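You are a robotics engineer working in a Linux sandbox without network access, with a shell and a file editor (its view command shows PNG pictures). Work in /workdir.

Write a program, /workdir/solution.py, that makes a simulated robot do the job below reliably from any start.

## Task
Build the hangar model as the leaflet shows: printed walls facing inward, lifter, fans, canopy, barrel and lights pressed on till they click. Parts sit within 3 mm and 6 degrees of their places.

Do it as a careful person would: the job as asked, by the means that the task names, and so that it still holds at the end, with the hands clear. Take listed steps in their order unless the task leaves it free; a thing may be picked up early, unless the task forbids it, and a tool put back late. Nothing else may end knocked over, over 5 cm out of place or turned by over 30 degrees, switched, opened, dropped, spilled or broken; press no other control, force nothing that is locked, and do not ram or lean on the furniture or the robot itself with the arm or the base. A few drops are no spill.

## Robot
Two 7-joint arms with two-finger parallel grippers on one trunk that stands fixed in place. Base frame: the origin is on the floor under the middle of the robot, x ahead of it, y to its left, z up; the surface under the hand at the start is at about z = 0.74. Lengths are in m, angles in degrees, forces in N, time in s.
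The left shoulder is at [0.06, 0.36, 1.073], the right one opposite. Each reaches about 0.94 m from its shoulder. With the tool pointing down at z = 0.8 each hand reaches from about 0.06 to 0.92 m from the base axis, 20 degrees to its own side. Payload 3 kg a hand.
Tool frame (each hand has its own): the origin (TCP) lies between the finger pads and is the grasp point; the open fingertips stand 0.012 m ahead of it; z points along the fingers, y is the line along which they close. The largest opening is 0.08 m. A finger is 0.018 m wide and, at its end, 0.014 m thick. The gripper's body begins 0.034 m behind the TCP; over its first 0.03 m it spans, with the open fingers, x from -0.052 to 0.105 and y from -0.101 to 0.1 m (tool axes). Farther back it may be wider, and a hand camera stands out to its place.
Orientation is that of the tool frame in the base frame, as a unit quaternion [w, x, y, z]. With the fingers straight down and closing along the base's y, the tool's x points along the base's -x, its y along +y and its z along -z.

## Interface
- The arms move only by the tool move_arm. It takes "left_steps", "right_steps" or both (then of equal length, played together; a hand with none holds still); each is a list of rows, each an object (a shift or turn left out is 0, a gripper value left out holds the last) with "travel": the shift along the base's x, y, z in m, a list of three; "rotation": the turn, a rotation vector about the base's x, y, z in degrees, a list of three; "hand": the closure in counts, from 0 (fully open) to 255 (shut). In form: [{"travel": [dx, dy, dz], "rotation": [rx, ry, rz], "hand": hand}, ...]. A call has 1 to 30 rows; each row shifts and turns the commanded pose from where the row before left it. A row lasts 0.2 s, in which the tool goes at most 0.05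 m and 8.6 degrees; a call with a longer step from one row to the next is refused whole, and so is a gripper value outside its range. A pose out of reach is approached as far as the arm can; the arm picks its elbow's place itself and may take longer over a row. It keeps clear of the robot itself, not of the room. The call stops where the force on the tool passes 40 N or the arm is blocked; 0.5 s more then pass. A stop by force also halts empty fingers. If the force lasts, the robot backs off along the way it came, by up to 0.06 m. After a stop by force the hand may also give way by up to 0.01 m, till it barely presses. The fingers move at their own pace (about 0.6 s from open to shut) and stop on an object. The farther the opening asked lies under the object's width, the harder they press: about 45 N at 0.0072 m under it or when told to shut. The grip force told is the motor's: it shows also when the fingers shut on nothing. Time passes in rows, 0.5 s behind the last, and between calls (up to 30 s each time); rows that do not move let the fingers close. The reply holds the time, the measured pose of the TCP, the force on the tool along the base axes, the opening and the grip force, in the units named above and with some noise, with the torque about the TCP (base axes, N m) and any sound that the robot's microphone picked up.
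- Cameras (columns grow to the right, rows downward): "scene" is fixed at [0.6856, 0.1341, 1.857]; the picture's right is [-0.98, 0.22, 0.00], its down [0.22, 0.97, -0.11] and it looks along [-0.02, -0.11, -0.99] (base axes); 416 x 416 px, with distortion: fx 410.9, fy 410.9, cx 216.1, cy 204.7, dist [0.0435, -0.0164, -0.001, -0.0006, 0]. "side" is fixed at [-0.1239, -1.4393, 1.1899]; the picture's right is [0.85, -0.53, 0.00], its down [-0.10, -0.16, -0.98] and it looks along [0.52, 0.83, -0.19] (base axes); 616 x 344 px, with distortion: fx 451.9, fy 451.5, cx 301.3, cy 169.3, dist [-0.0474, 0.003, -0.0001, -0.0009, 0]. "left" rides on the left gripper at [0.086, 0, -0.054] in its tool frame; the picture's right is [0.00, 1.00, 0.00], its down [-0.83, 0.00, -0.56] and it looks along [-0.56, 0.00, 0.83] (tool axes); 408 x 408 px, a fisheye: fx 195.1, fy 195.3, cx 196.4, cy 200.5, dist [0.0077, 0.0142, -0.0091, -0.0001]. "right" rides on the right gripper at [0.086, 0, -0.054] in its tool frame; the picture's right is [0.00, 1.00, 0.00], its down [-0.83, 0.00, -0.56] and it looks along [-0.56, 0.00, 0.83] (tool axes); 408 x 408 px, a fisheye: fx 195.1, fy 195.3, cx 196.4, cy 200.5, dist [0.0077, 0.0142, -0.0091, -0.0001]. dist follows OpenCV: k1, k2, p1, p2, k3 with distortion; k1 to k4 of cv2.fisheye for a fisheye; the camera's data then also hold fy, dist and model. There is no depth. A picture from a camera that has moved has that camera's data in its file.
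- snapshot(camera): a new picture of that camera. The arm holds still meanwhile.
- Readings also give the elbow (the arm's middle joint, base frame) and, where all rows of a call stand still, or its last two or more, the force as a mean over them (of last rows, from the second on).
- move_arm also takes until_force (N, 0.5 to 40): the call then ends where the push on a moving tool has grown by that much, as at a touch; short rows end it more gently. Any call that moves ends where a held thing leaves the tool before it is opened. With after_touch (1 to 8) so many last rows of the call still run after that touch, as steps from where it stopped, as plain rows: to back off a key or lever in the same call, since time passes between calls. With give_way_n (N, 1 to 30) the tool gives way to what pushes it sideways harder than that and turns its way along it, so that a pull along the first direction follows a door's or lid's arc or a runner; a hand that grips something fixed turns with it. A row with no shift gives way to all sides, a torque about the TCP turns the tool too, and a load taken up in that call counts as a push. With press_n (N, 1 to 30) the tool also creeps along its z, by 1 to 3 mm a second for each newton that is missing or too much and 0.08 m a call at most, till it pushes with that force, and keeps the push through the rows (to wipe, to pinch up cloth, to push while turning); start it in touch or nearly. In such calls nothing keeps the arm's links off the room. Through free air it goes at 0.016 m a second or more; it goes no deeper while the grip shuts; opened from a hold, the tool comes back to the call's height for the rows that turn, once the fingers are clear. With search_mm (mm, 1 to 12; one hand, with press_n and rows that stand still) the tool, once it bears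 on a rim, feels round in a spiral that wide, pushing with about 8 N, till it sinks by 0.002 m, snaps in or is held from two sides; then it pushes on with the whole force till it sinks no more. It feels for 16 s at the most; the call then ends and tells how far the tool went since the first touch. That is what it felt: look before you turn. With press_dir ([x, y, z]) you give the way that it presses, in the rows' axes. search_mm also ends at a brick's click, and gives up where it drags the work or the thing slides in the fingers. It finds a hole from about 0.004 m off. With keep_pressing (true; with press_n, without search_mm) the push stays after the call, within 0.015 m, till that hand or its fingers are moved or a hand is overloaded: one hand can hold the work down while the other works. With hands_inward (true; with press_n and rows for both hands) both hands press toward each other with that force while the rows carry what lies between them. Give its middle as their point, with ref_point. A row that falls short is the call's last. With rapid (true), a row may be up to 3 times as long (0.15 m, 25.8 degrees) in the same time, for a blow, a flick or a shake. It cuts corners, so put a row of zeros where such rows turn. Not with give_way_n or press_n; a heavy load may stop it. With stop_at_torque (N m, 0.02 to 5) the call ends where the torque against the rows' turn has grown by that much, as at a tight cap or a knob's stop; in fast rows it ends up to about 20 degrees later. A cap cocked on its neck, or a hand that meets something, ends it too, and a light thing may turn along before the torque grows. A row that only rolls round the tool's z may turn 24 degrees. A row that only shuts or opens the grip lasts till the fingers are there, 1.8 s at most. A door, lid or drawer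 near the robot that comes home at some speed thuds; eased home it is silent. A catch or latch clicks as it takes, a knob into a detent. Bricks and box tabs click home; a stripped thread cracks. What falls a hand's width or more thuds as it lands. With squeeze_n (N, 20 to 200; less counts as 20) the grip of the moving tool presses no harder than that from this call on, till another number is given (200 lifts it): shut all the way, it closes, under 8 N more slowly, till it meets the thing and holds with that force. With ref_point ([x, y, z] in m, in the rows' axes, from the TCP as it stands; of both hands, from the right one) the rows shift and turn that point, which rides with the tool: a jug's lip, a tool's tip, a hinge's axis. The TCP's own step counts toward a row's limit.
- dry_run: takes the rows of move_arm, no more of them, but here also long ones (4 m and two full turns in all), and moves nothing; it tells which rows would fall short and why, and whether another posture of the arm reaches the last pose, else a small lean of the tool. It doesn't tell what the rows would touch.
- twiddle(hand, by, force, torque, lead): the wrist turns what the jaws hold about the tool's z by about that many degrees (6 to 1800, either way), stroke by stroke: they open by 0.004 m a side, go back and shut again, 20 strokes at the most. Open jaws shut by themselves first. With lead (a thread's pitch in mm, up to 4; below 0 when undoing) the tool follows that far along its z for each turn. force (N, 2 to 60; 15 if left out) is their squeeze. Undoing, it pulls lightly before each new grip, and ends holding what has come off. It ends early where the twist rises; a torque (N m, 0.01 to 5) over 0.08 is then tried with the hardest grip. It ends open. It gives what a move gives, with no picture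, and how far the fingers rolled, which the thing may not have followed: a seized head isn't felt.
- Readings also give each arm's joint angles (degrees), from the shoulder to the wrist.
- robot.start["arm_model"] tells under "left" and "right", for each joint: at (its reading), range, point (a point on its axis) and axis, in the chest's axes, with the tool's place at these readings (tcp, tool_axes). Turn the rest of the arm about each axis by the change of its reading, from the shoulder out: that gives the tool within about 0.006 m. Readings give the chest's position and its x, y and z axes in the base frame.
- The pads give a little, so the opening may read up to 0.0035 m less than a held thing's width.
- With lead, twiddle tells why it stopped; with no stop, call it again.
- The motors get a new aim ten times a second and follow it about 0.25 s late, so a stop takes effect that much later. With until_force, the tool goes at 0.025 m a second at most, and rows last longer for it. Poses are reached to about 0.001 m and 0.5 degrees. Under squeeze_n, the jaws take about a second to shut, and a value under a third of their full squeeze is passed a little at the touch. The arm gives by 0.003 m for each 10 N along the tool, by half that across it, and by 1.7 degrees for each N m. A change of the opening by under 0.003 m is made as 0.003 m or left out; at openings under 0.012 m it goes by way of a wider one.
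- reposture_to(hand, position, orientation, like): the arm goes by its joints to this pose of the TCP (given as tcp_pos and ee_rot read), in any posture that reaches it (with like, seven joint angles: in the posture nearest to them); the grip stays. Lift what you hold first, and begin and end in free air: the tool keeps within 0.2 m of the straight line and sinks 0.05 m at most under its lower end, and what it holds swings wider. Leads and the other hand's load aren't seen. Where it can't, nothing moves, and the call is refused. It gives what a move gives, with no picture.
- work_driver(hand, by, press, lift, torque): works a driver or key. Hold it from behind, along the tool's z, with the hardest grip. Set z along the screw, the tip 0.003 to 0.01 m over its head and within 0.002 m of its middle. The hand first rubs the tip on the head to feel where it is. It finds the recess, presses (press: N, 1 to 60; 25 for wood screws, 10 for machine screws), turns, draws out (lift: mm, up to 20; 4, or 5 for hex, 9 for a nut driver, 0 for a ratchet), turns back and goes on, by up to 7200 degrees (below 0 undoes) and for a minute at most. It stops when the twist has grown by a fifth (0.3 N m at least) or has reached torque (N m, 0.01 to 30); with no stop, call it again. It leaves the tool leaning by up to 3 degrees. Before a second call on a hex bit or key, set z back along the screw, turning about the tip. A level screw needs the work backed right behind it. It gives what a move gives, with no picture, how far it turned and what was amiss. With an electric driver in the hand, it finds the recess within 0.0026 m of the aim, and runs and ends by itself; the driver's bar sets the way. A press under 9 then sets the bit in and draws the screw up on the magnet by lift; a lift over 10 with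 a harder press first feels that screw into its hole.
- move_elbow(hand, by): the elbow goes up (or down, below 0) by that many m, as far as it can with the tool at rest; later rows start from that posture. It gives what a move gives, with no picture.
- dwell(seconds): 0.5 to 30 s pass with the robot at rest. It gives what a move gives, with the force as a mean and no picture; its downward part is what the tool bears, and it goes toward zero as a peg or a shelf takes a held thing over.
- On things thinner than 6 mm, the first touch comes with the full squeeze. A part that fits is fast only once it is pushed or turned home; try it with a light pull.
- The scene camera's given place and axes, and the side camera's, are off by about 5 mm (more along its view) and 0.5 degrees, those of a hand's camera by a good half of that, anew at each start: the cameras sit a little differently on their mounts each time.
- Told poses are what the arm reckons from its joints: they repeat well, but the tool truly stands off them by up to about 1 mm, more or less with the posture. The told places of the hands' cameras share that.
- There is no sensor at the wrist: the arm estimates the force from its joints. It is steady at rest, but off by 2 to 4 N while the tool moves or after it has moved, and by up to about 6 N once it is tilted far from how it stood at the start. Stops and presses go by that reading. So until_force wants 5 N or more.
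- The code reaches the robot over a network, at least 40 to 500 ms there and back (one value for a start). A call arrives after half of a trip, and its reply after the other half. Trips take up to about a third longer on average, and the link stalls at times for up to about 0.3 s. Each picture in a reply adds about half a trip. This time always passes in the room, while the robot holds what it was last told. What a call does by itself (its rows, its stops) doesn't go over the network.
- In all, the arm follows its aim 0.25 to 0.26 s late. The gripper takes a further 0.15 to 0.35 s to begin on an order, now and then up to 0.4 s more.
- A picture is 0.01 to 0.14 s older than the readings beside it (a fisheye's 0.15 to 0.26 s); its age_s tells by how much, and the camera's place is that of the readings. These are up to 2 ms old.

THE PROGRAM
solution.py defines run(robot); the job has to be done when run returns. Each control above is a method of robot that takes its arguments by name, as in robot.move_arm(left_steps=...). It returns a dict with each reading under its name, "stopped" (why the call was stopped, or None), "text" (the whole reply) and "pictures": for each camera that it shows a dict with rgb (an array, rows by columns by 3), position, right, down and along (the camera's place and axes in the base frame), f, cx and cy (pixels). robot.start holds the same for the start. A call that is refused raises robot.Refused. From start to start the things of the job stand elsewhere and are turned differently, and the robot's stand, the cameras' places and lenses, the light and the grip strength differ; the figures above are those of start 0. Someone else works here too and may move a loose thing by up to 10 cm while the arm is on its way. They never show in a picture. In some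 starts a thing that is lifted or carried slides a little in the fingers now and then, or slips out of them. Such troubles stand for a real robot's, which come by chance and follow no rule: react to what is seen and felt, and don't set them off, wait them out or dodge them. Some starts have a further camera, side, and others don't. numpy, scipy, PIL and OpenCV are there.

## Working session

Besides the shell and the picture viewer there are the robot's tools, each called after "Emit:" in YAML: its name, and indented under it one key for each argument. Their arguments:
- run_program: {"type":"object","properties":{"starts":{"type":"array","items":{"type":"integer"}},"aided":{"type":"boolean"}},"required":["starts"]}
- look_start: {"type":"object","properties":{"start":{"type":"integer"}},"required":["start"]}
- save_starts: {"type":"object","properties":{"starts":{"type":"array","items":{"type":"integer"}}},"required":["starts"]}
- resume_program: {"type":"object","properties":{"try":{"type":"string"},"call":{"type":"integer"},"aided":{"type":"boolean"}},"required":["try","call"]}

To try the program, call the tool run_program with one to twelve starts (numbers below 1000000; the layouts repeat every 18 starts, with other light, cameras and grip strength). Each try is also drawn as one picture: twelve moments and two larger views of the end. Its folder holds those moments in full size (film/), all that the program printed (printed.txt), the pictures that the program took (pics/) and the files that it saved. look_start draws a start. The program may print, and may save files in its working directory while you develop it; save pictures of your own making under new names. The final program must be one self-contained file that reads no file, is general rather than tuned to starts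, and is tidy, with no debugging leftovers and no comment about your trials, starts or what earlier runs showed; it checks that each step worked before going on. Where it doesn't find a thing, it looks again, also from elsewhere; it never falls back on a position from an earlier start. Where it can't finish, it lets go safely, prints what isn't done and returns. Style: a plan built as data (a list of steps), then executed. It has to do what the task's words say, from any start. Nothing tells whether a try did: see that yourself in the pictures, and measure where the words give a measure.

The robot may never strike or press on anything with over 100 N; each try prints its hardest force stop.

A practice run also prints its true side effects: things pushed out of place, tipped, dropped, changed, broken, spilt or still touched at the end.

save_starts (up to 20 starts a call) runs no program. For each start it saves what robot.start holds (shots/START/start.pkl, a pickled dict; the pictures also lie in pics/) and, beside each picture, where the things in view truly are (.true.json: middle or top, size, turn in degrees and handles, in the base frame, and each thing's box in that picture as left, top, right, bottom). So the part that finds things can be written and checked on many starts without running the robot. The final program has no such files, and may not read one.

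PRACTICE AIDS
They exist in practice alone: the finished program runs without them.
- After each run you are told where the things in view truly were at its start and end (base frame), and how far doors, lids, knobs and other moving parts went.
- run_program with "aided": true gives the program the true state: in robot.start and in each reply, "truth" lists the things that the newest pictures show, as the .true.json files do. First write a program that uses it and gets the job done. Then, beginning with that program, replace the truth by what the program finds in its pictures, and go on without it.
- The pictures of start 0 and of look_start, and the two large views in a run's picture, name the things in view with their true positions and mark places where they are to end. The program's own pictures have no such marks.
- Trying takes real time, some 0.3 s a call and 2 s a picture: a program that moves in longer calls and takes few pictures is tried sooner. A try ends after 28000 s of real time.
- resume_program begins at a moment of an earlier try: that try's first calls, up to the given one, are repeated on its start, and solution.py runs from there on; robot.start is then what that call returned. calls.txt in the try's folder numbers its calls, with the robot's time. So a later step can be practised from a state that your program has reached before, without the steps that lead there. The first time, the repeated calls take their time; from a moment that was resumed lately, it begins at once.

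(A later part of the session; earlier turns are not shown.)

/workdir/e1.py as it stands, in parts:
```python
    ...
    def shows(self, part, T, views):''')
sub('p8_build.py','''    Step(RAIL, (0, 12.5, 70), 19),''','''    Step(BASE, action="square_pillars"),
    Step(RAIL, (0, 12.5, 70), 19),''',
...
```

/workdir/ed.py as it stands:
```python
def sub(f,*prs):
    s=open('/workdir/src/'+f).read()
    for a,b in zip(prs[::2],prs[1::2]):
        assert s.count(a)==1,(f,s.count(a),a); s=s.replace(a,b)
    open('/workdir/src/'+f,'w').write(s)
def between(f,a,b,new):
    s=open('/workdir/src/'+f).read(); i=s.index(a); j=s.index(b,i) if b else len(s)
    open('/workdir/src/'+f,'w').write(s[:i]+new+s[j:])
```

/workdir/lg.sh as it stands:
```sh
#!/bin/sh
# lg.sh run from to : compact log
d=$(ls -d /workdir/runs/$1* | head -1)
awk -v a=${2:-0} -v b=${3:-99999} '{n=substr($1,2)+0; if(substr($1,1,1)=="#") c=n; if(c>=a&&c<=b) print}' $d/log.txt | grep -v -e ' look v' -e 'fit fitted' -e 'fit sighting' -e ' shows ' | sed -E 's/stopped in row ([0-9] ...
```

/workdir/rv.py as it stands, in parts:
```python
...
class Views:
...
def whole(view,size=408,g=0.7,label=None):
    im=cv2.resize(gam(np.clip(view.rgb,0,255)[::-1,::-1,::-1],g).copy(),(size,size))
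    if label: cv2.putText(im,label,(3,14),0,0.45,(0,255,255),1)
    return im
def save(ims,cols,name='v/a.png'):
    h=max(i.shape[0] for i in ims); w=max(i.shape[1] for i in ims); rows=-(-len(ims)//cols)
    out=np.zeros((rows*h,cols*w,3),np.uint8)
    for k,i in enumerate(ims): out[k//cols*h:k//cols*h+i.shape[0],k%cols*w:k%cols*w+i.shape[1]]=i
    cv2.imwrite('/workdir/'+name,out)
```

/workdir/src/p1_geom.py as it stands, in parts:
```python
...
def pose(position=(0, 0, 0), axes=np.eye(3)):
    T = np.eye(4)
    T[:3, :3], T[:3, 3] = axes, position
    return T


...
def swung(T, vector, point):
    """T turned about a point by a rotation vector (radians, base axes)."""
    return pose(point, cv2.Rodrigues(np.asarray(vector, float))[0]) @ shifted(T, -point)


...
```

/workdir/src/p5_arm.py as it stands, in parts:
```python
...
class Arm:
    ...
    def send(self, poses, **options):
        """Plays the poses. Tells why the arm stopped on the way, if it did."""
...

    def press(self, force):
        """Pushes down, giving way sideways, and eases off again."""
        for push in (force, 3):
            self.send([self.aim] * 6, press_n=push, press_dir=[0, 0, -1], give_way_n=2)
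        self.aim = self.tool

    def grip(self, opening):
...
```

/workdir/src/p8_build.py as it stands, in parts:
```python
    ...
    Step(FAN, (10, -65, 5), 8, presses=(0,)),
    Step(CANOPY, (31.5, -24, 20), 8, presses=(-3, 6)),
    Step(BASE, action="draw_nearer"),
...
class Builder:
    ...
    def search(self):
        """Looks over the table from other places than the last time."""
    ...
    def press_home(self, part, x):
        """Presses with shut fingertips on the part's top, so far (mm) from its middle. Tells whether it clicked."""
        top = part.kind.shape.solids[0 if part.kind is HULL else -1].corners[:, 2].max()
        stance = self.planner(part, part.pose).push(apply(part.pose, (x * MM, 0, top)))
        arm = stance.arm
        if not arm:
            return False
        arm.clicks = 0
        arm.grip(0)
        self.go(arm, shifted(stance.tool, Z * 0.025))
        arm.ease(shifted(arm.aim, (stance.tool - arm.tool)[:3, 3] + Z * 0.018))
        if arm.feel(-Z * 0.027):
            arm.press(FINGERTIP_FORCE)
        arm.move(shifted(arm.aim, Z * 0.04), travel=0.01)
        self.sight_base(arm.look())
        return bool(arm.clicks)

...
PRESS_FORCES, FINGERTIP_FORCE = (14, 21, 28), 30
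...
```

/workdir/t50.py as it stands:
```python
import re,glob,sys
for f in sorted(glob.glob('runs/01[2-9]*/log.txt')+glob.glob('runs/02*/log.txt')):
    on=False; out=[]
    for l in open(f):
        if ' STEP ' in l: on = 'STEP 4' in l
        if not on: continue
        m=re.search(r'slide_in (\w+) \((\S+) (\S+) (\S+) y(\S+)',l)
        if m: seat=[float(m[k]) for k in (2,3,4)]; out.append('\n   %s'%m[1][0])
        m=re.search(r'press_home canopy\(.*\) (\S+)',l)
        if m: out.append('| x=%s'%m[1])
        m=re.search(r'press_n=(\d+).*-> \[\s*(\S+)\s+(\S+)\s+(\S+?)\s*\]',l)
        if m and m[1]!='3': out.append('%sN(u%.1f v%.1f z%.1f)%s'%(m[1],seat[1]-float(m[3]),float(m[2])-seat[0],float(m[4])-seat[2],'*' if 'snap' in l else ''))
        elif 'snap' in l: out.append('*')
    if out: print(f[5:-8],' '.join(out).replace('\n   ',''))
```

```bash
cd /workdir; sed -i "s/runs\/01\[2-9\]\*/runs\/01[89]*/" t50.py; python3 t50.py; grep -n -A12 "^def hull_shape\|^def canopy_shape" src/p2_models.py | head -50
```

```text
018_start24 r 14N(u0.0 v0.2 z24.4) 21N(u0.0 v0.2 z24.3) 28N(u0.0 v0.3 z19.4)*
018_start29 r 14N(u-0.2 v0.0 z19.8) 21N(u-0.1 v-0.1 z19.3) 28N(u0.0 v-0.1 z18.8) 30N(u-3.6 v-0.4 z30.4) 30N(u5.9 v0.3 z26.3)*
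019_start32 r 14N(u-0.2 v-0.9 z19.6) 21N(u-0.2 v-0.9 z19.5) 28N(u-0.1 v-1.0 z19.4) 30N(u-3.6 v-0.4 z30.9) 30N(u5.9 v-0.4 z30.4) 30N(u-2.8 v0.3 z30.4) 30N(u6.3 v0.1 z25.6)*
019_start38 r 14N(u-0.6 v-0.1 z19.0) 21N(u-0.6 v-0.1 z18.9) 28N(u-0.6 v-0.1 z18.8) 30N(u-3.3 v-0.5 z30.7) 30N(u6.0 v0.9 z30.4) 30N(u-3.2 v0.6 z30.3) 30N(u5.6 v0.7 z25.7)*
019_start40 r 14N(u1.3 v0.3 z20.0) 21N(u1.3 v0.2 z19.9) 28N(u1.4 v0.2 z19.8) 30N(u-2.6 v0.4 z30.5) 30N(u5.6 v0.1 z30.4) 30N(u-4.1 v0.9 z25.9)*
019_start46 r 14N(u-0.1 v-0.6 z24.0) 21N(u-0.1 v-0.6 z23.8) 28N(u0.0 v-0.7 z23.7) 30N(u-3.1 v0.3 z30.5) 30N(u5.7 v0.7 z30.3) 30N(u-3.7 v0.1 z30.1) *
019_start49 r 14N(u0.9 v0.2 z20.5) 21N(u0.9 v0.2 z20.4) 28N(u1.1 v0.1 z20.2) 30N(u-3.1 v0.1 z25.3)*
020_start32 r 14N(u-0.1 v0.0 z23.4) 21N(u-0.1 v-0.1 z23.3) 28N(u-0.1 v0.4 z22.9) 30N(u-2.9 v-0.8 z30.8) 30N(u5.9 v0.8 z30.4) 30N(u-2.9 v-0.3 z26.2)*
020_start39 r 14N(u1.3 v0.2 z20.1) 21N(u1.3 v0.1 z20.0) 28N(u2.1 v0.2 z14.9)*
020_start40 r 14N(u0.1 v0.5 z19.8) 21N(u0.2 v0.3 z19.7) 28N(u0.8 v0.2 z14.8)*
020_start44 l 14N(u1.1 v-0.2 z24.7) 21N(u1.0 v-0.3 z24.6) 28N(u0.9 v-0.2 z24.5) 30N(u-4.3 v0.7 z25.3)*
020_start46 r 14N(u-0.1 v-0.2 z19.0) 21N(u0.0 v-0.2 z18.8) 28N(u-0.1 v-0.3 z18.9) 30N(u-2.8 v-0.4 z30.3) 30N(u6.3 v0.9 z29.9) 30N(u-3.1 v1.1 z25.7)*
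020_start49 r 14N(u-0.1 v-0.1 z23.1) 21N(u-0.1 v-0.1 z23.0) 28N(u0.1 v0.0 z22.8) 30N(u-3.1 v1.1 z30.5) 30N(u5.4 v0.1 z25.9)*
022_start51 r 14N(u1.6 v0.2 z20.7) 21N(u1.7 v0.2 z20.5) 28N(u1.7 v0.1 z20.4) 30N(u-2.8 v-0.3 z30.7) 30N(u6.5 v0.9 z26.0)*
022_start54 r 14N(u0.6 v0.1 z24.3) 21N(u0.6 v0.3 z24.0) 28N(u0.6 v0.1 z23.9) 30N(u-2.9 v0.9 z25.9)*
022_start55 r 14N(u0.1 v0.0 z22.3) 21N(u-0.4 v0.2 z19.1)*
022_start56 r 14N(u-0.5 v-0.8 z19.7) 21N(u-0.5 v-0.9 z19.6) 28N(u-0.5 v-0.9 z19.5) 30N(u-3.2 v-0.1 z30.8) 30N(u5.7 v0.2 z30.4) 30N(u-2.8 v0.0 z30.2) 30N(u6.2 v0.7 z29.9)
022_start60 r 14N(u0.1 v-0.1 z25.2) 21N(u0.2 v-0.2 z25.0) 28N(u0.3 v-0.1 z24.8) 30N(u-2.7 v-0.4 z30.5) 30N(u7.7 v-0.2 z26.2)*
022_start64 r 14N(u0.7 v-0.3 z20.1) 21N(u0.9 v-0.1 z20.1) 28N(u0.9 v-0.1 z19.6) 30N(u-2.6 v-0.1 z30.0) 30N(u6.2 v0.7 z29.8) 30N(u-3.8 v0.6 z25.9)*
36:def hull_shape():
37-    solids = [box((-35.5, 20.5), (-15.9, 15.9), (0, 19.7), "white"),
38-              slab([(20.5, 0.5), (35.5, 4.2), (35.5, 8.4), (20.5, 19.4)], 14.5, "orange")]
39-    solids += [prism([(-31.5, 15.9 * s), (4.9, 15.9 * s), (-6.2, 52 * s), (-28.4, 52 * s)], 0.5, 4.5, "white")
40-               for s in (1, -1)]
41-    solids += [cylinder(1.9, (z, z + 6), "white", at=(x, y), n=8)
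42-               for x, y, z in ((-17.5, 41, 4.5), (-17.5, -41, 4.5), (-2, 0, 19.7), (10, 0, 19.7))]
43-    marks = [on_top((x, x + 3), (-11.1, 11.1), 19.7, (0, -0.6, -1), "orange") for x in (-33.5, -27.5, -21.5)]
44-    return Shape(solids, marks, grain=3)
45-
46-
47-def pillar_shape():
48-    solids = [box(sorted((2 * sx, 10.9 * sx)), sorted((2 * sy, 10.9 * sy)), (0, 70), "slate")
--
87:def canopy_shape():
88-    body = slab([(-12.8, 0), (12.8, 0), (12.8, 8), (3.3, 13.5), (-12.8, 13.5)], 10, "blue")
89-    hollow = Mark([(x, y, 0) for x, y in rectangle((-13, 13), (10, -10))], None, (0, 0, -1), "dark")
90-    return Shape([body], [hollow], grain=2)
91-
92-
93-def light_shape():
94-    return Shape([cylinder(8.1, (0, 13), "iron"), cylinder(7.2, (13, 17.3), "amber"),
95-                  cylinder(7.2, (17.3, 20), "amber", top_radius=4.1)], grain=2)
96-
97-
98-@dataclass
99-class Grip:
```

```bash
cd /workdir; cat > t51.py <<'EOF'
import re,glob,sys
for f in sorted(sum([glob.glob('runs/%s/log.txt'%p) for p in sys.argv[1:]],[])):
    out=[]
    for l in open(f):
        m=re.search(r' STEP (\d+) (\w+)',l)
        if m and m[2] in('barrel','lifter','fan','canopy','light'): out.append(' %s:'%m[2][:4]); tip=''
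        m=re.search(r'press_home \w+\(.*\) (\S+)',l)
        if m: out.append('[%s]'%m[1])
        if 'snap' in l:
            m=re.search(r'press_n=(\d+)',l); out.append('*'+(m[1] if m else 't'))
    if out: print(f[5:-8],''.join(out))
EOF
python3 t51.py '01[89]*' '02*'
```

```text
018_start19  barr:*21 lift:*28 fan:
018_start24  barr:*28 lift:*28 fan:*14 fan:*21 cano:*28
018_start26  barr:*21 lift:*30 fan:*t fan:
018_start29  barr:*21 lift:*28 fan:*t fan:*14 cano:*30 ligh:*21 ligh:*21
019_start32  barr:*21 lift:*t fan:*t fan:*14 cano:*30
019_start33  barr:
019_start38  barr:*28 lift:*28 fan:*21 fan:*t cano:*30
019_start39  barr:
019_start40  barr:*28 lift:*28 fan:*21 fan:*21 cano:*30
019_start44  barr:*21 lift:*30 fan:*14 fan:
019_start46  barr:*28 lift:*21 fan:*t fan:*14 cano:*3 ligh:*21 ligh:
019_start49  barr:*21 lift:*30 fan:*14 fan:*21 cano:*30
020_start32  barr:*28 lift:*21 fan:*t fan:*21 cano:*30 ligh:*21 ligh:
020_start33  barr:
020_start39  barr:*21 lift:*28 fan:*21 fan:*14 cano:*28 ligh:*21 ligh:*3
020_start40  barr:*28 lift:*3 fan:*21 fan:*21 cano:*28 ligh:*21 ligh:*28
020_start44  barr:*28 lift:*28 fan:*14 fan:*14 cano:*30 ligh:*28 ligh:*21
020_start46  barr:*21 lift:*28 fan:*21 fan:*t cano:*30 ligh:*21 ligh:
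020_start49  barr:*21 lift:*28 fan:*14 fan:*21 cano:*30 ligh:*21 ligh:*21
021_start32  ligh:*28 ligh:*21
022_start51  barr:*21 lift:*30 fan:*14 fan:*21 cano:*30 ligh:*21 ligh:*21
022_start54  barr:*21 lift:*28 fan:*14 fan:*14 cano:*30 ligh:*28 ligh:*21
022_start55  barr:*21 lift:*28 fan:*14 fan:*t cano:*21 ligh:*14 ligh:*21
022_start56  barr:*21 lift:*28 fan:*14 fan:*14 cano: ligh:*21 ligh:*21
022_start59  barr:
022_start60  barr:*14 lift:*30 fan:*14 fan:*21 cano:*30 ligh:*28 ligh:*28
022_start64  barr:*21 lift:*28 fan:*14 fan:*14 cano:*30
```

```bash
cd /workdir; cat > solution.py <<'EOF'
import numpy as np
def run(robot):
    def mv(rows, **k):
        r = robot.move_arm(right_steps=rows, **k)
        print(len(rows), np.array(r["right_tcp_pos"])*1000, r["right_ee_rot"], r["right_ft_force"], r.get("heard"), (r["stopped"] or "")[:60])
        return r
    z = lambda d, n: [{"travel": [0, 0, d/1000]}] * n
    rx = lambda d, n: [{"rotation": [d, 0, 0]}] * n
    mv(z(-1.5, 18), until_force=8)
    P = dict(press_n=30, press_dir=[0,0,-1], give_way_n=2, ref_point=[0,0,-0.012])
    r = mv(z(0, 6), **P)
    for d, n in ((1, 3), (-1, 6), (1, 6), (-1, 3)):
        r = mv(rx(d, n) + z(0, 2), **P)
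    P["press_n"] = 3
    r = mv(z(0, 6), **P)
    r = mv(z(5, 8))
EOF
```

```text
(no output)
```

Emit:
resume_program:
  try: "022_start56"
  call: 300

```text
start 56: the program ran to its end; ended at 731 s after 8 calls; force stops 1, the hardest at 57 N; side effects: none; picture: runs/024_start56/film.png
truly, at the start (base frame, m): grooved pillar middle [0.527, 0.341, 0.785], turned -109.0 degrees; grooved pillar middle [0.869, 0.227, 0.751], turned 104.0 degrees; grooved pillar middle [0.601, 0.276, 0.785], turned 35.0 degrees; grooved pillar middle [0.529, -0.014, 0.785], turned -136.0 degrees; door wall panel middle [0.646, 0.235, 0.79], turned -90.0 degrees; pipe wall panel middle [0.698, 0.235, 0.79], turned -90.0 degrees; window wall panel middle [0.75, 0.235, 0.79], turned -90.0 degrees; corner rail middle [0.736, -0.315, 0.755], turned -90.0 degrees; warning light middle [0.585, -0.281, 0.76], turned 62.0 degrees; warning light middle [0.515, -0.285, 0.76], turned -93.0 degrees; lifter hull middle [0.559, -0.22, 0.763], turned 89.0 degrees; cockpit canopy middle [0.552, -0.41, 0.757], turned 20.0 degrees; fuel barrel middle [0.562, -0.453, 0.756], turned -132.0 degrees; lift fan middle [0.644, -0.201, 0.756], turned -34.0 degrees; lift fan middle [0.641, -0.432, 0.756], turned 101.0 degrees; hangar base middle [0.663, -0.04, 0.802], turned -90.0 degrees
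truly, at the end (base frame, m): grooved pillar middle [0.527, 0.341, 0.785], turned -109.0 degrees; grooved pillar middle [0.869, 0.227, 0.751], turned 104.0 degrees; grooved pillar middle [0.601, 0.276, 0.785], turned 35.0 degrees; grooved pillar middle [0.529, -0.014, 0.785], turned -136.0 degrees; door wall panel middle [0.646, 0.235, 0.79], turned -90.0 degrees; pipe wall panel middle [0.698, 0.235, 0.79], turned -90.0 degrees; window wall panel middle [0.75, 0.235, 0.79], turned -90.0 degrees; corner rail middle [0.736, -0.315, 0.755], turned -90.0 degrees; warning light middle [0.585, -0.281, 0.76], turned 62.0 degrees; warning light middle [0.515, -0.285, 0.76], turned -93.0 degrees; lifter hull middle [0.639, -0.067, 0.779], turned -90.0 degrees; cockpit canopy middle [0.639, -0.072, 0.793], turned -90.0 degrees; fuel barrel middle [0.683, 0.01, 0.781], turned 39.0 degrees; lift fan middle [0.598, -0.05, 0.777], turned -36.0 degrees; lift fan middle [0.68, -0.05, 0.778], turned -64.0 degrees; hangar base middle [0.663, -0.04, 0.802], turned -90.0 degrees
18 [639.5 -68.2 817.2] [-0.001, -0.261, 0.965, 0.001] [0.3, 0.0, 1.0] None stopped in row 13 (right hand): the force on the tool change
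6 [639.5 -68.3 816.8] [0.003, -0.261, 0.965, 0.002] [-1.9, -2.0, 28.8] None 
5 [639.5 -69.2 816.6] [0.008, -0.258, 0.966, 0.019] [-0.8, -1.6, 28.8] None 
8 [639.6 -68.  816.5] [-0.009, -0.262, 0.965, -0.021] [1.9, 0.5, 30.0] None 
8 [639.8 -69.8 812. ] [-0.003, -0.261, 0.965, -0.001] [0.1, -3.1, 1.5] snap stopped in row 5 (right hand): the force on the tool passed 
5 [639.7 -69.  811.8] [-0.009, -0.261, 0.965, -0.02] [-2.0, -4.0, 28.7] None 
6 [638.3 -69.8 812.1] [-0.012, -0.262, 0.965, -0.019] [3.0, -0.8, 3.1] None 
8 [637.5 -70.9 848.8] [-0.012, -0.262, 0.965, -0.019] [1.3, 0.9, -1.4] None
```

```bash
cd /workdir; python3 - <<'EOF'
from ed import *
sub('p5_arm.py','''    def press(self, force):
        """Pushes down, giving way sideways, and eases off again."""
        for push in (force, 3):
            self.send([self.aim] * 6, press_n=push, press_dir=[0, 0, -1], give_way_n=2)
        self.aim = self.tool
''','''    def press(self, force, rocks=0, axis=Y):
        """Pushes down, giving way sideways; rocks so often about the axis unless there is a click; eases off."""
        def push(newtons, angles=6 * (0,)):
            poses = [swung(self.aim, axis * np.radians(angle), self.aim[:3, 3]) for angle in angles]
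            self.send(poses, press_n=newtons, press_dir=[0, 0, -1], give_way_n=2)

        push(force)
        for _ in range(rocks):
            if not self.clicks:
                push(force, (1, 2, 3, 3, 2, 1, 0, -1, -2, -3, -3, -2, -1, 0))
        push(3)
        self.aim = self.tool
''')
sub('p8_build.py','arm.press(FINGERTIP_FORCE)','arm.press(FINGERTIP_FORCE, 3, part.pose[:3, 1])','(31.5, -24, 20)','(32, -24, 20)')
EOF
grep -n -A6 "^def swung" src/p1_geom.py; grep -h -o "stopped in row [0-9]* ([a-z]* hand): .\{0,60\}" runs/0*/log.txt | sed 's/.*hand): //; s/[0-9.]\+/N/g' | sort | uniq -c; grep -l "left the\|leaves\|slipped" runs/0*/log.txt
```

```text
49:def swung(T, vector, point):
50-    """T turned about a point by a rotation vector (radians, base axes)."""
51-    return pose(point, cv2.Rodrigues(np.asarray(vector, float))[0]) @ shifted(T, -point)
52-
53-
54-def swing_onto(a, b):
55-    """The rotation vector of the shortest turn that takes direction a to direction b."""
     45 it sank and bears again, or is held from two sides; the comm
     26 the arm was blocked (forearm on something outside); the comm
     30 the arm was blocked; the commanded pose is now the measured 
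    761 the force on the tool changed by as much as was asked; the c
     36 the force on the tool passed its limit at N N (the readings
     18 the held thing left the tool; the commanded pose is now the 
runs/015_start21/log.txt
runs/015_start22/log.txt
runs/015_start28/log.txt
runs/018_start24/log.txt
runs/019_start49/log.txt
runs/020_start49/log.txt
runs/022_start55/log.txt
runs/022_start64/log.txt
```

```bash
cd /workdir; ./lg.sh 022_start64 503 530 190
```

```text
#504 . l 11 [ 42.53 152.81 0. ] -> [753.3 250.1 866.3] F [-0.3, -2.0, 0.2] op80.0 
#506 . l 9 [ 26.27 -89.49 0. ] -> [780.1 160.4 866.8] F [-1.1, -0.4, 0.0] op80.0 
#507 follow pipe wall(697.6 184.7 756.1 y-90.1 t0.0) [v131 v132 v133]
#507 = True 0.3s
#507 = True 0.3s
#507 = True 0.1s
#507 plan pipe wall(697.6 184.7 756.1 y-90.1 t0.0) (675.3 4.6 765.2 y-0.0 t0.1) next_transfer
#509 = T1.5 left(697.6 184.7 818.1 y89.9 t0.0) c0.8 op19 > left(675.4 4.6 827.2 y180.0 t0.1) c0.7 op19 True 0.1s
#509 pick pipe wall(697.6 184.7 756.1 y-90.1 t0.0) left(697.6 184.7 818.1 y89.9 t0.0) c0.8 op19
#510 . l 4 [0. 0. 0.] hand=194 -> [780.1 160.4 866.9] F [-0.8, -0.5, 0.1] op19.4 
#511 . l 16 [-82.07 24.85 -8.9 ] -> [697.8 185.4 857.6] F [1.2, -0.7, -0.5] op19.4 
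#512 fit resting_pose pipe wall (697.7 184.0 756.1 y-90.2 t0.0) [0.74 0.07 -0.01 | -0.01 0.00 -0.11] 0.77
#512 fit resting_pose pipe wall (700.7 184.1 756.1 y-90.2 t0.0) [0.62 1.05 -0.00 | 0.00 0.00 -0.08] 0.50
#512 fit resting_pose pipe wall (697.7 184.0 756.1 y-90.2 t0.0) [0.74 2.07 -0.01 | -0.01 0.00 -0.11] 0.77
#512 fit resting_pose pipe wall (697.7 184.0 756.1 y-90.2 t0.0) [2.74 0.07 -0.01 | -0.01 0.00 -0.10] 0.77
#512 fit resting_pose pipe wall (697.7 184.0 756.1 y-90.2 t0.0) [-1.26 0.06 -0.01 | -0.01 0.00 -0.11] 0.77
#512 = True 0.1s
#513 . l 17 [ -0.08 -1.41 -36.55] uf=11 -> [697.4 184.5 820.9] F [1.0, 0.4, 2.9] op19.4 
#514 . l 4 [ 0.32 -0.51 -2.85] -> [698.2 183.7 818.6] F [0.1, 0.8, 3.4] op19.4 
#515 fit resting_pose pipe wall (697.7 184.0 756.1 y-90.1 t0.0) [0.03 -0.02 0.06 | -0.00 0.00 0.14] 0.76
#515 fit resting_pose pipe wall (700.9 184.1 756.1 y-90.5 t0.0) [-0.13 1.18 0.02 | -0.01 0.00 -0.30] 0.38
#515 fit resting_pose pipe wall (696.4 184.0 756.1 y-88.3 t0.0) [-0.05 0.68 0.02 | -0.00 -0.00 1.88] 0.37
#515 fit resting_pose pipe wall (697.7 184.0 756.1 y-90.1 t0.0) [2.03 -0.01 0.06 | -0.00 0.00 0.14] 0.76
#515 fit resting_pose pipe wall (697.7 184.0 756.1 y-90.1 t0.0) [-1.97 -0.03 0.06 | -0.00 0.00 0.14] 0.76
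#515 = True 0.2s
#516 . l 4 [0. 0. 0.] hand=255 -> [698.2 183.7 818.7] F [0.1, 0.9, 3.5] op2.5 
#517 . l 6 [ 0. 0. 25.] -> [698. 184. 843.3] F [0.5, 0.9, -2.0] op2.4 
#517 fit pipe wall(-95, 12.5, 0) left(675.4 4.6 827.2 y180.0 t0.1) c0.7 op19
#518 . l 20 [ -22.23 -178.15 87.07] -> [681.9 53.3 930.1] F [1.3, 1.1, 0.3] op0.0 thud STOP13 the held thing left the tool; the commanded pose is now the measured one
#518 TROUBLE the left arm: STOP13 the held thing left the tool; the commanded pose is now the measured one
#518 free_hands
#519 . l 18 [-161.94 306.72 202.8 ] -> [ 519.3 360.1 1132.9] F [0.8, 0.3, 1.0] op0.0 
#520 . l repo 0 0.0 hand=left position=[0.519956, 0.360024, 1.1329] orientation=[0, 0, 1, 0] like=[7.728202621814334, -17.62511576184074, -6.9629695654161115, 128.26337642375347, -2.24428626
#520 look_at_base
#521 . r 20 [ 139.62 309.86 -202.59] -> [660.1 -50.4 929.2] F [0.1, -0.6, 0.0] op38.5 
#522 study pipe wall(681.5 53.5 750.1 y-23.7 t0.2)
#523 . l 4 [0. 0. 0.] hand=0 -> [ 520.1 359.7 1133.1] F [0.2, 0.7, 1.1] op80.0 
#524 . r 18 [-139.62 -309.86 202.59] -> [ 521.3 -359.8 1132.6] F [-0.3, 0.4, 0.1] op38.5 
#525 . r repo 0 0.0 hand=right position=[0.520244, -0.35997599999999996, 1.1329] orientation=[0, 0, 1, 0] like=[1.475187577436229, -17.495213099684825, -1.3642630147716752, 128.2942969874623
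#526 . l 23 [ 158.28 -395.29 -252.4 ] -> [678. -35.9 881.2] F [0.2, -0.4, 0.0] op80.0 
#528 . l 12 [ 70.17 141.2 -19.47] -> [747.9 104.8 862. ] F [0.6, -0.3, 1.9] op80.0 
#530 . l 10 [ 9.08 -92.4 0.49] -> [757.1 12.8 862.6] F [0.5, -0.9, 2.4] op80.0 
```

```bash
cd /workdir; cat > t52.py <<'EOF'
import re,glob,sys
for f in sorted(glob.glob('runs/0*/log.txt')):
    what=None; hist=[]
    for l in open(f):
        m=re.search(r' pick ([a-z ]+)\(',l)
        if m: what=m[1]; at=l.split()[0]; hist=[]
        m=re.search(r'op(\d+\.\d)',l)
        if m and ' move ' in l: hist.append(m[1])
        if 'left the tool' in l and ' move ' in l:
            print(f[5:-8],what,'picked',at,re.sub(r' +',' ',l)[:105],hist[-5:])
EOF
python3 t52.py; ./lg.sh 022_start55 556 600 170 | grep -v "fit resting"
```

```text
015_start21 fan picked #236 #245 . r move 29 [ 62.74 163.11 23.7 ] -> [ 664.8 -211.9 834.2] F [-0.8, -1.4, -1.3] op0.0 stopped in row ['37.0', '37.0', '19.5', '19.5', '0.0']
015_start22 pillar picked #337 #347 . l move 24 [ 53.19 45.95 -42.23] -> [422.8 187.8 824.3] F [0.2, -2.3, -1.1] op0.0 stopped in row 13 ['38.1', '22.0', '22.0', '22.0', '0.0']
015_start28 pillar picked #329 #337 . l move 6 [ 0. 0. 25.] -> [529. 191. 839.9] F [-0.8, -1.3, 0.8] op0.0 stopped in row 6 (left hand): ['38.5', '38.5', '38.5', '21.5', '0.0']
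018_start24 pipe wall picked #706 #715 . l move 20 [ -22.46 -180.19 87. ] -> [730. 188. 929.6] F [-0.9, 1.7, 0.2] op0.0 thud stopped in row ['18.7', '18.7', '2.6', '2.6', '0.0']
019_start49 fan picked #164 #173 . r move 30 [ 55.41 313.03 42.6 ] -> [ 740.3 -207.9 833.6] F [-0.1, -0.2, -0.4] op0.0 stopped in row ['36.9', '36.9', '19.6', '19.6', '0.0']
019_start49 pillar picked #465 #478 . r move 30 [ 89.25 312.06 -124.85] -> [ 432.4 -191.3 1003.5] F [1.3, -0.1, 0.0] op0.0 thud stopped  ['22.0', '22.0', '22.0', '22.0', '0.0']
020_start49 canopy picked #259 #269 . r move 22 [ 0.58 340.95 40.25] -> [ 738.5 -124.3 852.2] F [0.7, -0.5, 0.7] op0.0 stopped in row 13 ['36.3', '36.3', '19.2', '19.2', '0.0']
022_start55 barrel picked #128 #136 . r move 6 [ 0. 0. 25.] -> [ 703.5 -440. 796.5] F [0.5, 0.4, 0.2] op0.0 stopped in row 6 (right hand ['37.2', '37.2', '37.2', '21.8', '0.0']
022_start64 pipe wall picked #509 #518 . l move 20 [ -22.23 -178.15 87.07] -> [681.9 53.3 930.1] F [1.3, 1.1, 0.3] op0.0 thud stopped in ro ['19.4', '19.4', '2.5', '2.4', '0.0']
#556 . r 17 [ 0.36 -0.84 -38.02] uf=11 -> [647.2 164.9 825.6] F [2.1, -0.3, 0.3] op19.6 
#557 . r 4 [-0.94 -0.04 -3.32] -> [645.9 164.9 822.5] F [2.6, 0.3, 0.1] op19.6 
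#558 = True 0.1s
#559 . r 4 [0. 0. 0.] hand=255 -> [646. 164.9 822.6] F [2.5, 0.3, 0.1] op2.4 
#560 . r 6 [ 0. 0. 25.] -> [645.7 165.1 846.9] F [1.1, 1.2, -0.6] op2.4 
#560 fit door wall(47.5, 60, 0) right(723.9 -156.6 831.9 y-89.8 t0.1) c1.4 op19
#561 . r 18 [ 78.61 -323.09 89.25] -> [ 724.5 -158.6 936.6] F [0.9, 0.0, -0.7] op2.4 
#562 . r 3 [ 0. 0. -11.02] uf=12 -> [ 724.6 -158.3 925.4] F [0.2, 0.3, -0.4] op2.4 
#563 load v160 [0.02 -0.24 0.04 | -0.07 -0.11 -0.02] True
#563 fit sight_base base (663.0 -89.2 765.9 y-90.1 t0.1) [-0.15 -0.63 0.60 | 0.03 0.11 -0.21] 0.63
#564 . r 9 [ -0.69 -0.22 -13.55] uf=11 -> [ 723.9 -157.9 911.7] F [-0.5, 1.6, -0.5] op2.4 
#565 load v161 [-0.01 -0.00 -0.02 | -0.00 0.03 -0.01] True
#565 fit sight_base base (663.2 -89.6 765.7 y-90.0 t0.1) [0.33 0.19 -0.18 | 0.00 -0.00 0.05] 0.66
#565 slide_in right (723.2 -137.1 765.7 y-90.0 t0.1) 0.07 False
#566 . r 7 [-0.33 -1.14 -7.32] uf=11 -> [ 724.3 -158.3 905.6] F [1.2, 3.4, 0.0] op2.4 
#567 . r 8 [-0.65 -0.84 -1.15] uf=11 -> [ 723.8 -158.6 904.8] F [1.2, 4.1, 0.5] op2.4 
#568 . r 9 [-0.08 -0.32 -0.27] uf=11 -> [ 723.6 -159.5 903.9] F [2.2, 3.7, -0.3] op2.4 
#569 . r 9 [-0.02 0.27 0.29] uf=11 -> [ 723.4 -159.7 903.6] F [0.4, 0.7, -0.5] op2.4 
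#570 . r 9 [0.13 0.28 0.37] uf=11 -> [ 723.7 -159.4 909.5] F [-0.4, 0.9, 8.8] op2.0 
#571 . r 8 [-0.16 0.27 -2.53] uf=11 -> [ 723.8 -159.4 909.6] F [0.5, 0.1, -0.2] op2.0 STOP8 force
#571 TROUBLE the right arm: STOP8 force
#571 free_hands
#572 . r 7 [ 0. 0. 35.86] -> [ 724.5 -159.4 945.5] F [0.1, -0.1, -0.9] op2.0 
#572 set_down right(645.8 165.7 822.3 y-90.0 t0.0) c1.8 op19
#573 . r 21 [-77.62 323.37 -88.94] -> [645.9 163.3 856. ] F [1.3, 0.3, 0.0] op2.0 
#574 load v162 [-0.01 0.01 -0.04 | 0.03 0.07 -0.04] True
#574 slide_in right (645.8 185.7 755.8 y-90.0 t0.0) 0.014
#575 . r 10 [ 0.01 0.58 -17.47] uf=11 -> [645.4 163.9 838.9] F [1.5, -0.3, 0.5] op2.0 
#576 . r 9 [ 0.45 -0.02 -0.34] uf=11 -> [646.8 164. 838.3] F [0.6, 0.0, -0.8] op2.0 
#577 . r 9 [-0.54 -0.07 0.14] uf=11 -> [646.3 164.5 838.7] F [0.7, 0.3, -0.8] op2.0 
#578 . r 9 [-0.24 -0.37 -0.1 ] uf=11 -> [646.2 164. 838.8] F [1.4, -0.4, 0.0] op2.0 
#579 . r 25 [ 0. 0. -24.27] uf=8 -> [647.1 163.5 836.2] F [0.8, 0.2, 1.9] op2.0 STOP9 force
#579 = False 0.0s
#579 let_go right 0.019
#580 . r 4 [0. 0. 0.] hand=194 -> [645.5 163.6 836. ] F [0.9, 0.4, -0.2] op19.0 
#581 . r 7 [ 0. 0. 48.] -> [645.3 163.8 883.7] F [0.8, 0.9, -0.4] op19.0 
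#582 . r 23 [-125.63 -524.05 248.8 ] -> [ 520.1 -360. 1132.6] F [1.6, 1.2, 0.4] op19.0 
#583 . r repo 0 0.0 hand=right position=[0.520144, -0.35997599999999996, 1.133] orientation=[0, 0, 1, 0] like=[3.7736808435087736, -17.51630684177782, -3.436583398875717,
#583 look_at_base
#584 . r 20 [ 142.52 308.7 -202.29] -> [662.7 -50.5 931.4] F [0.7, -0.2, -0.7] op19.0 
#585 study door wall(647.0 185.5 769.5 y-89.9 t0.3)
#586 . l 4 [0. 0. 0.] hand=0 -> [ 519.4 360. 1132.8] F [2.0, -1.0, -0.6] op80.0 
#587 . r 18 [-142.52 -308.7 202.29] -> [ 519.8 -358.8 1134.3] F [0.3, -0.2, -0.4] op19.0 
#588 . r repo 0 0.0 hand=right position=[0.520144, -0.35997599999999996, 1.133] orientation=[0, 0, 1, 0] like=[3.7736808435087736, -17.51630684177782, -3.436583398875717,
#589 . l 23 [ 136.16 -261.95 -250.59] -> [655.9 98. 882.8] F [0.0, -0.3, -0.4] op80.0 
#591 . l 11 [ 45.82 152.92 0. ] -> [701.9 251.1 882.8] F [0.9, -0.5, -0.1] op80.0 
#593 . l 9 [ 24.42 -90.56 0. ] -> [726.4 160.6 883. ] F [0.8, -1.5, -0.4] op80.0 
#594 follow door wall(647.0 185.5 769.5 y-89.9 t0.3) [v164 v165 v166]
#594 = False 0.3s
#594 = False 0.3s
#594 TROUBLE the door wall isn't where it was
#594 free_hands
#595 . l 17 [-206.4 199.58 250.59] -> [ 518.9 360. 1133.7] F [-0.1, -1.0, -1.0] op80.0 
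#596 . l repo 0 0.0 hand=left position=[0.519856, 0.360024, 1.133] orientation=[0, 0, 1, 0] like=[9.415365530189042, -17.698477904790046, -8.482796518684939, 128.26094701
#596 look_at_base
#597 . r 20 [ 142.81 308.1 -202.63] -> [663.2 -52.1 929.9] F [0.8, 0.8, -0.2] op19.0 
#598 search
#599 . l 4 [0. 0. 0.] hand=0 -> [ 520. 360.1 1132.6] F [-0.6, -1.8, -0.4] op80.0 
#600 . r 18 [-142.81 -308.1 202.63] -> [ 520.4 -360.5 1132.8] F [1.3, 0.2, 0.0] op19.0 
```

```bash
cd /workdir; cat rv.py | head -60; sed -n 47,86p src/p2_models.py; sed -n 98,131p src/p2_models.py; sed -n 147,183p src/p2_models.py
```

```text
# helper: load a run's views
exec(open('/workdir/dev.py').read())
import pickle,glob
KINDS = {k.name: k for k in [MAT, BASE, LEAFLET, HOLDER, *WALLS, *KIT]}
SHAPES = {**{k.name: k.shape for k in KINDS.values()}, "post": POST_SHAPE, "palm": PALM, "f1": FINGERS[1], "f2": FINGERS[-1]}
def load(path):
    class Un(pickle.Unpickler):
        def persistent_load(self, p): return {"kind": KINDS, "shape": SHAPES, "robot": {0: None}, "class": globals()}[p[0]][p[1]]
    return Un(open(path, "rb")).load()
def _vset(v, d):
    v.__dict__.update(d); v.evidences = {}
    v.rgb = cv2.GaussianBlur(np.float32(cv2.imdecode(d["png"], 1)), (0, 0), 0.7)
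View.__setstate__=_vset
def _vcopy(v): w = View.__new__(View); w.__dict__.update(v.__dict__); return w
View.__copy__ = _vcopy
def rundir(r): return sorted(glob.glob('/workdir/runs/'+r))[0]
class Views:
    def __init__(s,r): s.raw=load(rundir(r)+'/views.pkl')
    def __len__(s): return len(s.raw)
    def __getitem__(s,k):
        v=View.__new__(View); _vset(v,s.raw[k]); return v
def P(T): return "(%.1f %.1f %.1f y%.1f t%.1f)" % (*T[:3, 3] / MM, heading(T[:3, 0]), np.degrees(np.arccos(np.clip((T[2, 2]), -1, 1))))
def TW(A, B): t = twist_between(A, B); return "[%.2f %.2f %.2f | %.2f %.2f %.2f]" % (*t[:3] / MM, *np.degrees(t[3:]))
def crop(view,point,half=0.03,size=300,g=0.7,label=None):
    c=view.project(np.array(point)); s=size/2/(half/np.linalg.norm(view.pose[:3,3]-point)*view.focal[0])
    M=np.array([[-s,0,size/2+s*c[0]],[0,-s,size/2+s*c[1]]])
    im=gam(np.clip(cv2.warpAffine(view.rgb,M,(size,size),flags=cv2.INTER_CUBIC),0,255)[:,:,::-1],g).copy()
    if label: cv2.putText(im,label,(3,14),0,0.45,(0,255,255),1)
    return im
def whole(view,size=408,g=0.7,label=None):
    im=cv2.resize(gam(np.clip(view.rgb,0,255)[::-1,::-1,::-1],g).copy(),(size,size))
    if label: cv2.putText(im,label,(3,14),0,0.45,(0,255,255),1)
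    return im
def save(ims,cols,name='v/a.png'):
    h=max(i.shape[0] for i in ims); w=max(i.shape[1] for i in ims); rows=-(-len(ims)//cols)
    out=np.zeros((rows*h,cols*w,3),np.uint8)
    for k,i in enumerate(ims): out[k//cols*h:k//cols*h+i.shape[0],k%cols*w:k%cols*w+i.shape[1]]=i
    cv2.imwrite('/workdir/'+name,out)
def pillar_shape():
    solids = [box(sorted((2 * sx, 10.9 * sx)), sorted((2 * sy, 10.9 * sy)), (0, 70), "slate")
              for sx in (1, -1) for sy in (1, -1)] + [box((-6.6, 6.6), (-6.6, 6.6), (0, 70), "slate")]
    bore = rectangle((-3.65, 3.65), (-3.65, 3.65))
    return Shape(solids, [Mark([(x, y, 70) for x, y in bore], DARKER),
                          Mark([(x, y, 0) for x, y in bore[::-1]], DARKER, (0, 0, -1))], grain=3)


def rail_shape():
    solids = [box((-106, 106), (36.5, 58.5), (0, 10), "yellow"), box((-106, -84), (-58.5, 36.5), (0, 10), "yellow")]
    return Shape(solids, [Mark(circle(3, 10, (x, y - 12.5), 12), DARKER) for x, y in POSTS], spacing=2, grain=5)


def wall_shape(ground, prints):
    marks = [on_front(rectangle((-40.4, 40.4), (0.1, 62)), None, ground),
             on_front(rectangle((-40.4, 40.4), (62, 67.9)), None, "dark"),
             Mark([(-40, -1.5, 62), (40, -1.5, 62)], DARKER, (0, -1, 0), closed=False)]
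    return Shape([box((-40.5, 40.5), (-1.5, 1.5), (0, 68), "pale")], marks + prints, spacing=1.5, grain=3)


def pipe(x, z, tint, paint):
    return on_front([(x, z), (32.5, z), (32.5, z + 5), (x + 4, z + 5), (x + 4, 62), (x, 62)], tint, paint)


def holder_shape(filled):
    ridges = [box((-40, 40), sorted((y + 2 * s, y + 9 * s)), (6, 20), "wood") for y in SLOTS for s in (1, -1)]
    walls = [box((-40.5, 40.5), (y - 1.5, y + 1.5), (6, 74)) for y in filled]
    return Shape([box((-40, 40), (-70, 70), (0, 6), "wood")] + ridges + walls, spacing=2, grain=6)


def leaflet_shape():
    profile = [(0, 0), (193, 0), (193, 265), (158, 265), (0, 8)]
    return Shape([Solid(*([(x, y, z) for y, z in profile] for x in (-212, 212)), "white")], spacing=8, grain=20)


def fan_shape():
    marks = [Mark(circle(8.1, 12.4), GREYER, paint="pale"), socket(2.5)]
    return Shape([cylinder(10.5, (0, 12.4), "orange")], marks, grain=2)


@dataclass
class Grip:
    """Where the pads may take a part (mm), along which of its axes they close, and how wide it is there."""
    point: tuple
    width: float
    axis: np.ndarray = field(default_factory=Y.copy)
    cost: float = 0.0


@dataclass(eq=False)
class Kind:
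    """A sort of thing. Ups are its axes that can point up at rest; it looks the same fold times round its z."""
    name: str
    shape: Shape
    grips: tuple = ()
    ups: tuple = (Z,)
    fold: int = 1
    reversible: bool = False

    @cached_property
    def symmetries(self):
        turns = [turn(Z, 360 * k / self.fold) for k in range(self.fold)]
        return np.array(turns + [swung(T, np.pi * X, self.shape.centre) for T in turns if self.reversible])


ROUND = 24
WALL_GRIPS = [Grip((x, 0, 56), 3, cost=abs(x) / 30) for x in (0, -20, 20)]
BASE = Kind("base", base_shape(), [Grip((*POSTS[1], 57), 6.5, X)])
MAT = Kind("mat", Shape([box((-400, 400), (-150, 150), (-10, 0), "dark", "green")], spacing=8, grain=20))
LEAFLET = Kind("leaflet", leaflet_shape())
HOLDER = Kind("holder", holder_shape(()), fold=2)
FULL_HOLDER = holder_shape(SLOTS)
BARREL = Kind("barrel", Shape([cylinder(10.9, (0, 30), "red")], grain=2),
              [Grip((0, 0, 18), 21.5), Grip((0, 0, 15), 30, Z, 0.5)], (Z, X, -Z), ROUND)


# ---------------------------------------------------------------- the gripper (mm, tool axes)

def tapered(*ends):
    """A body between two rectangles, each given as its xs, ys and z."""
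    return Solid(*([(x, y, z) for x, y in rectangle(xs, ys)] for xs, ys, z in ends))


def finger_shape(side):
    def section(inner, outer, half_width, z):
        return (-half_width, half_width), (inner * side, outer * side), z
    return Shape([tapered(section(0, 14, 9, 12), section(0, 16, 9.5, -6)),
                  tapered(section(5, 16, 9.5, -6), section(12, 27, 10.5, -24)),
                  tapered(section(4, 27, 10.5, -24), section(4, 27, 10.5, -36))], spacing=4, grain=6)


PAD_CENTRE, FINGERTIP = 3.5 * MM, 12 * MM
FINGERS = {side: finger_shape(side) for side in (1, -1)}
PALM = Shape([box((-20, 20), (-101, 101), (-108, -34))], spacing=20, grain=20)
HAND = Shape([tapered(((-19, 19), (-101, 101), -34), ((-32, 32), (-101, 101), -108)),
              box((-52, -22), (-16, 16), (-81, -44)),
              slab([(76, -60), (94, -48), (112, -69), (92, -84)], 14),
              slab([(28, -88), (80, -64), (92, -84), (30, -104)], 10)], spacing=6, grain=8)
WRIST = Shape([box((-60, 60), (-90, 90), (-170, -112)), box((-60, 60), (-60, 60), (-290, -170))], spacing=15, grain=25)
BODY_POINTS = np.float32(np.vstack([HAND.corners, HAND.edge, HAND.skin, WRIST.edge, WRIST.skin]))
SIGHT_LINE = np.outer(np.linspace(0.2, 1, 30), (0.086, 0, -0.054))
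JOINT_POINTS = np.vstack([circle(75 * np.cos(a), -75 * np.sin(a), n=12) for a in (0, 0.5, 1, 1.4)]) * MM


def finger_points(*openings):
    return np.vstack([points + Y * side * opening / 2 for side, shape in FINGERS.items()
                      for points in (shape.corners, shape.edge, shape.skin) for opening in openings])


def gripper_covers(tool, opening):
    return [(PALM, tool)] + [(shape, tool @ pose(Y * side * opening / 2)) for side, shape in FINGERS.items()]
```

```bash
cd /workdir; cat > t53.py <<'EOF'
exec(open('rv.py').read())
V=Views('022_start55')
ims=[whole(V[k],label='v%d'%k) for k in (161,162,164,165)]
for k in (161,162,164):
    print(k,[t for t in V.raw[k]['truth'] if 'door' in str(t)][:1])
save(ims,2)
EOF
python3 t53.py
```

```text
161 [{'name': 'door wall panel', 'centre': [0.724, -0.139, 0.875], 'size': [0.081, 0.003, 0.068], 'yaw': -90.0, 'tilt': 5, 'foot_top_z': [0.838, 0.913]}]
162 [{'name': 'door wall panel', 'centre': [0.646, 0.183, 0.813], 'size': [0.081, 0.003, 0.068], 'yaw': -90.0, 'tilt': 5, 'foot_top_z': [0.775, 0.85]}]
164 [{'name': 'door wall panel', 'centre': [0.646, 0.181, 0.79], 'size': [0.081, 0.003, 0.068], 'yaw': -90.0, 'tilt': 0, 'foot_top_z': [0.756, 0.824]}]
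```

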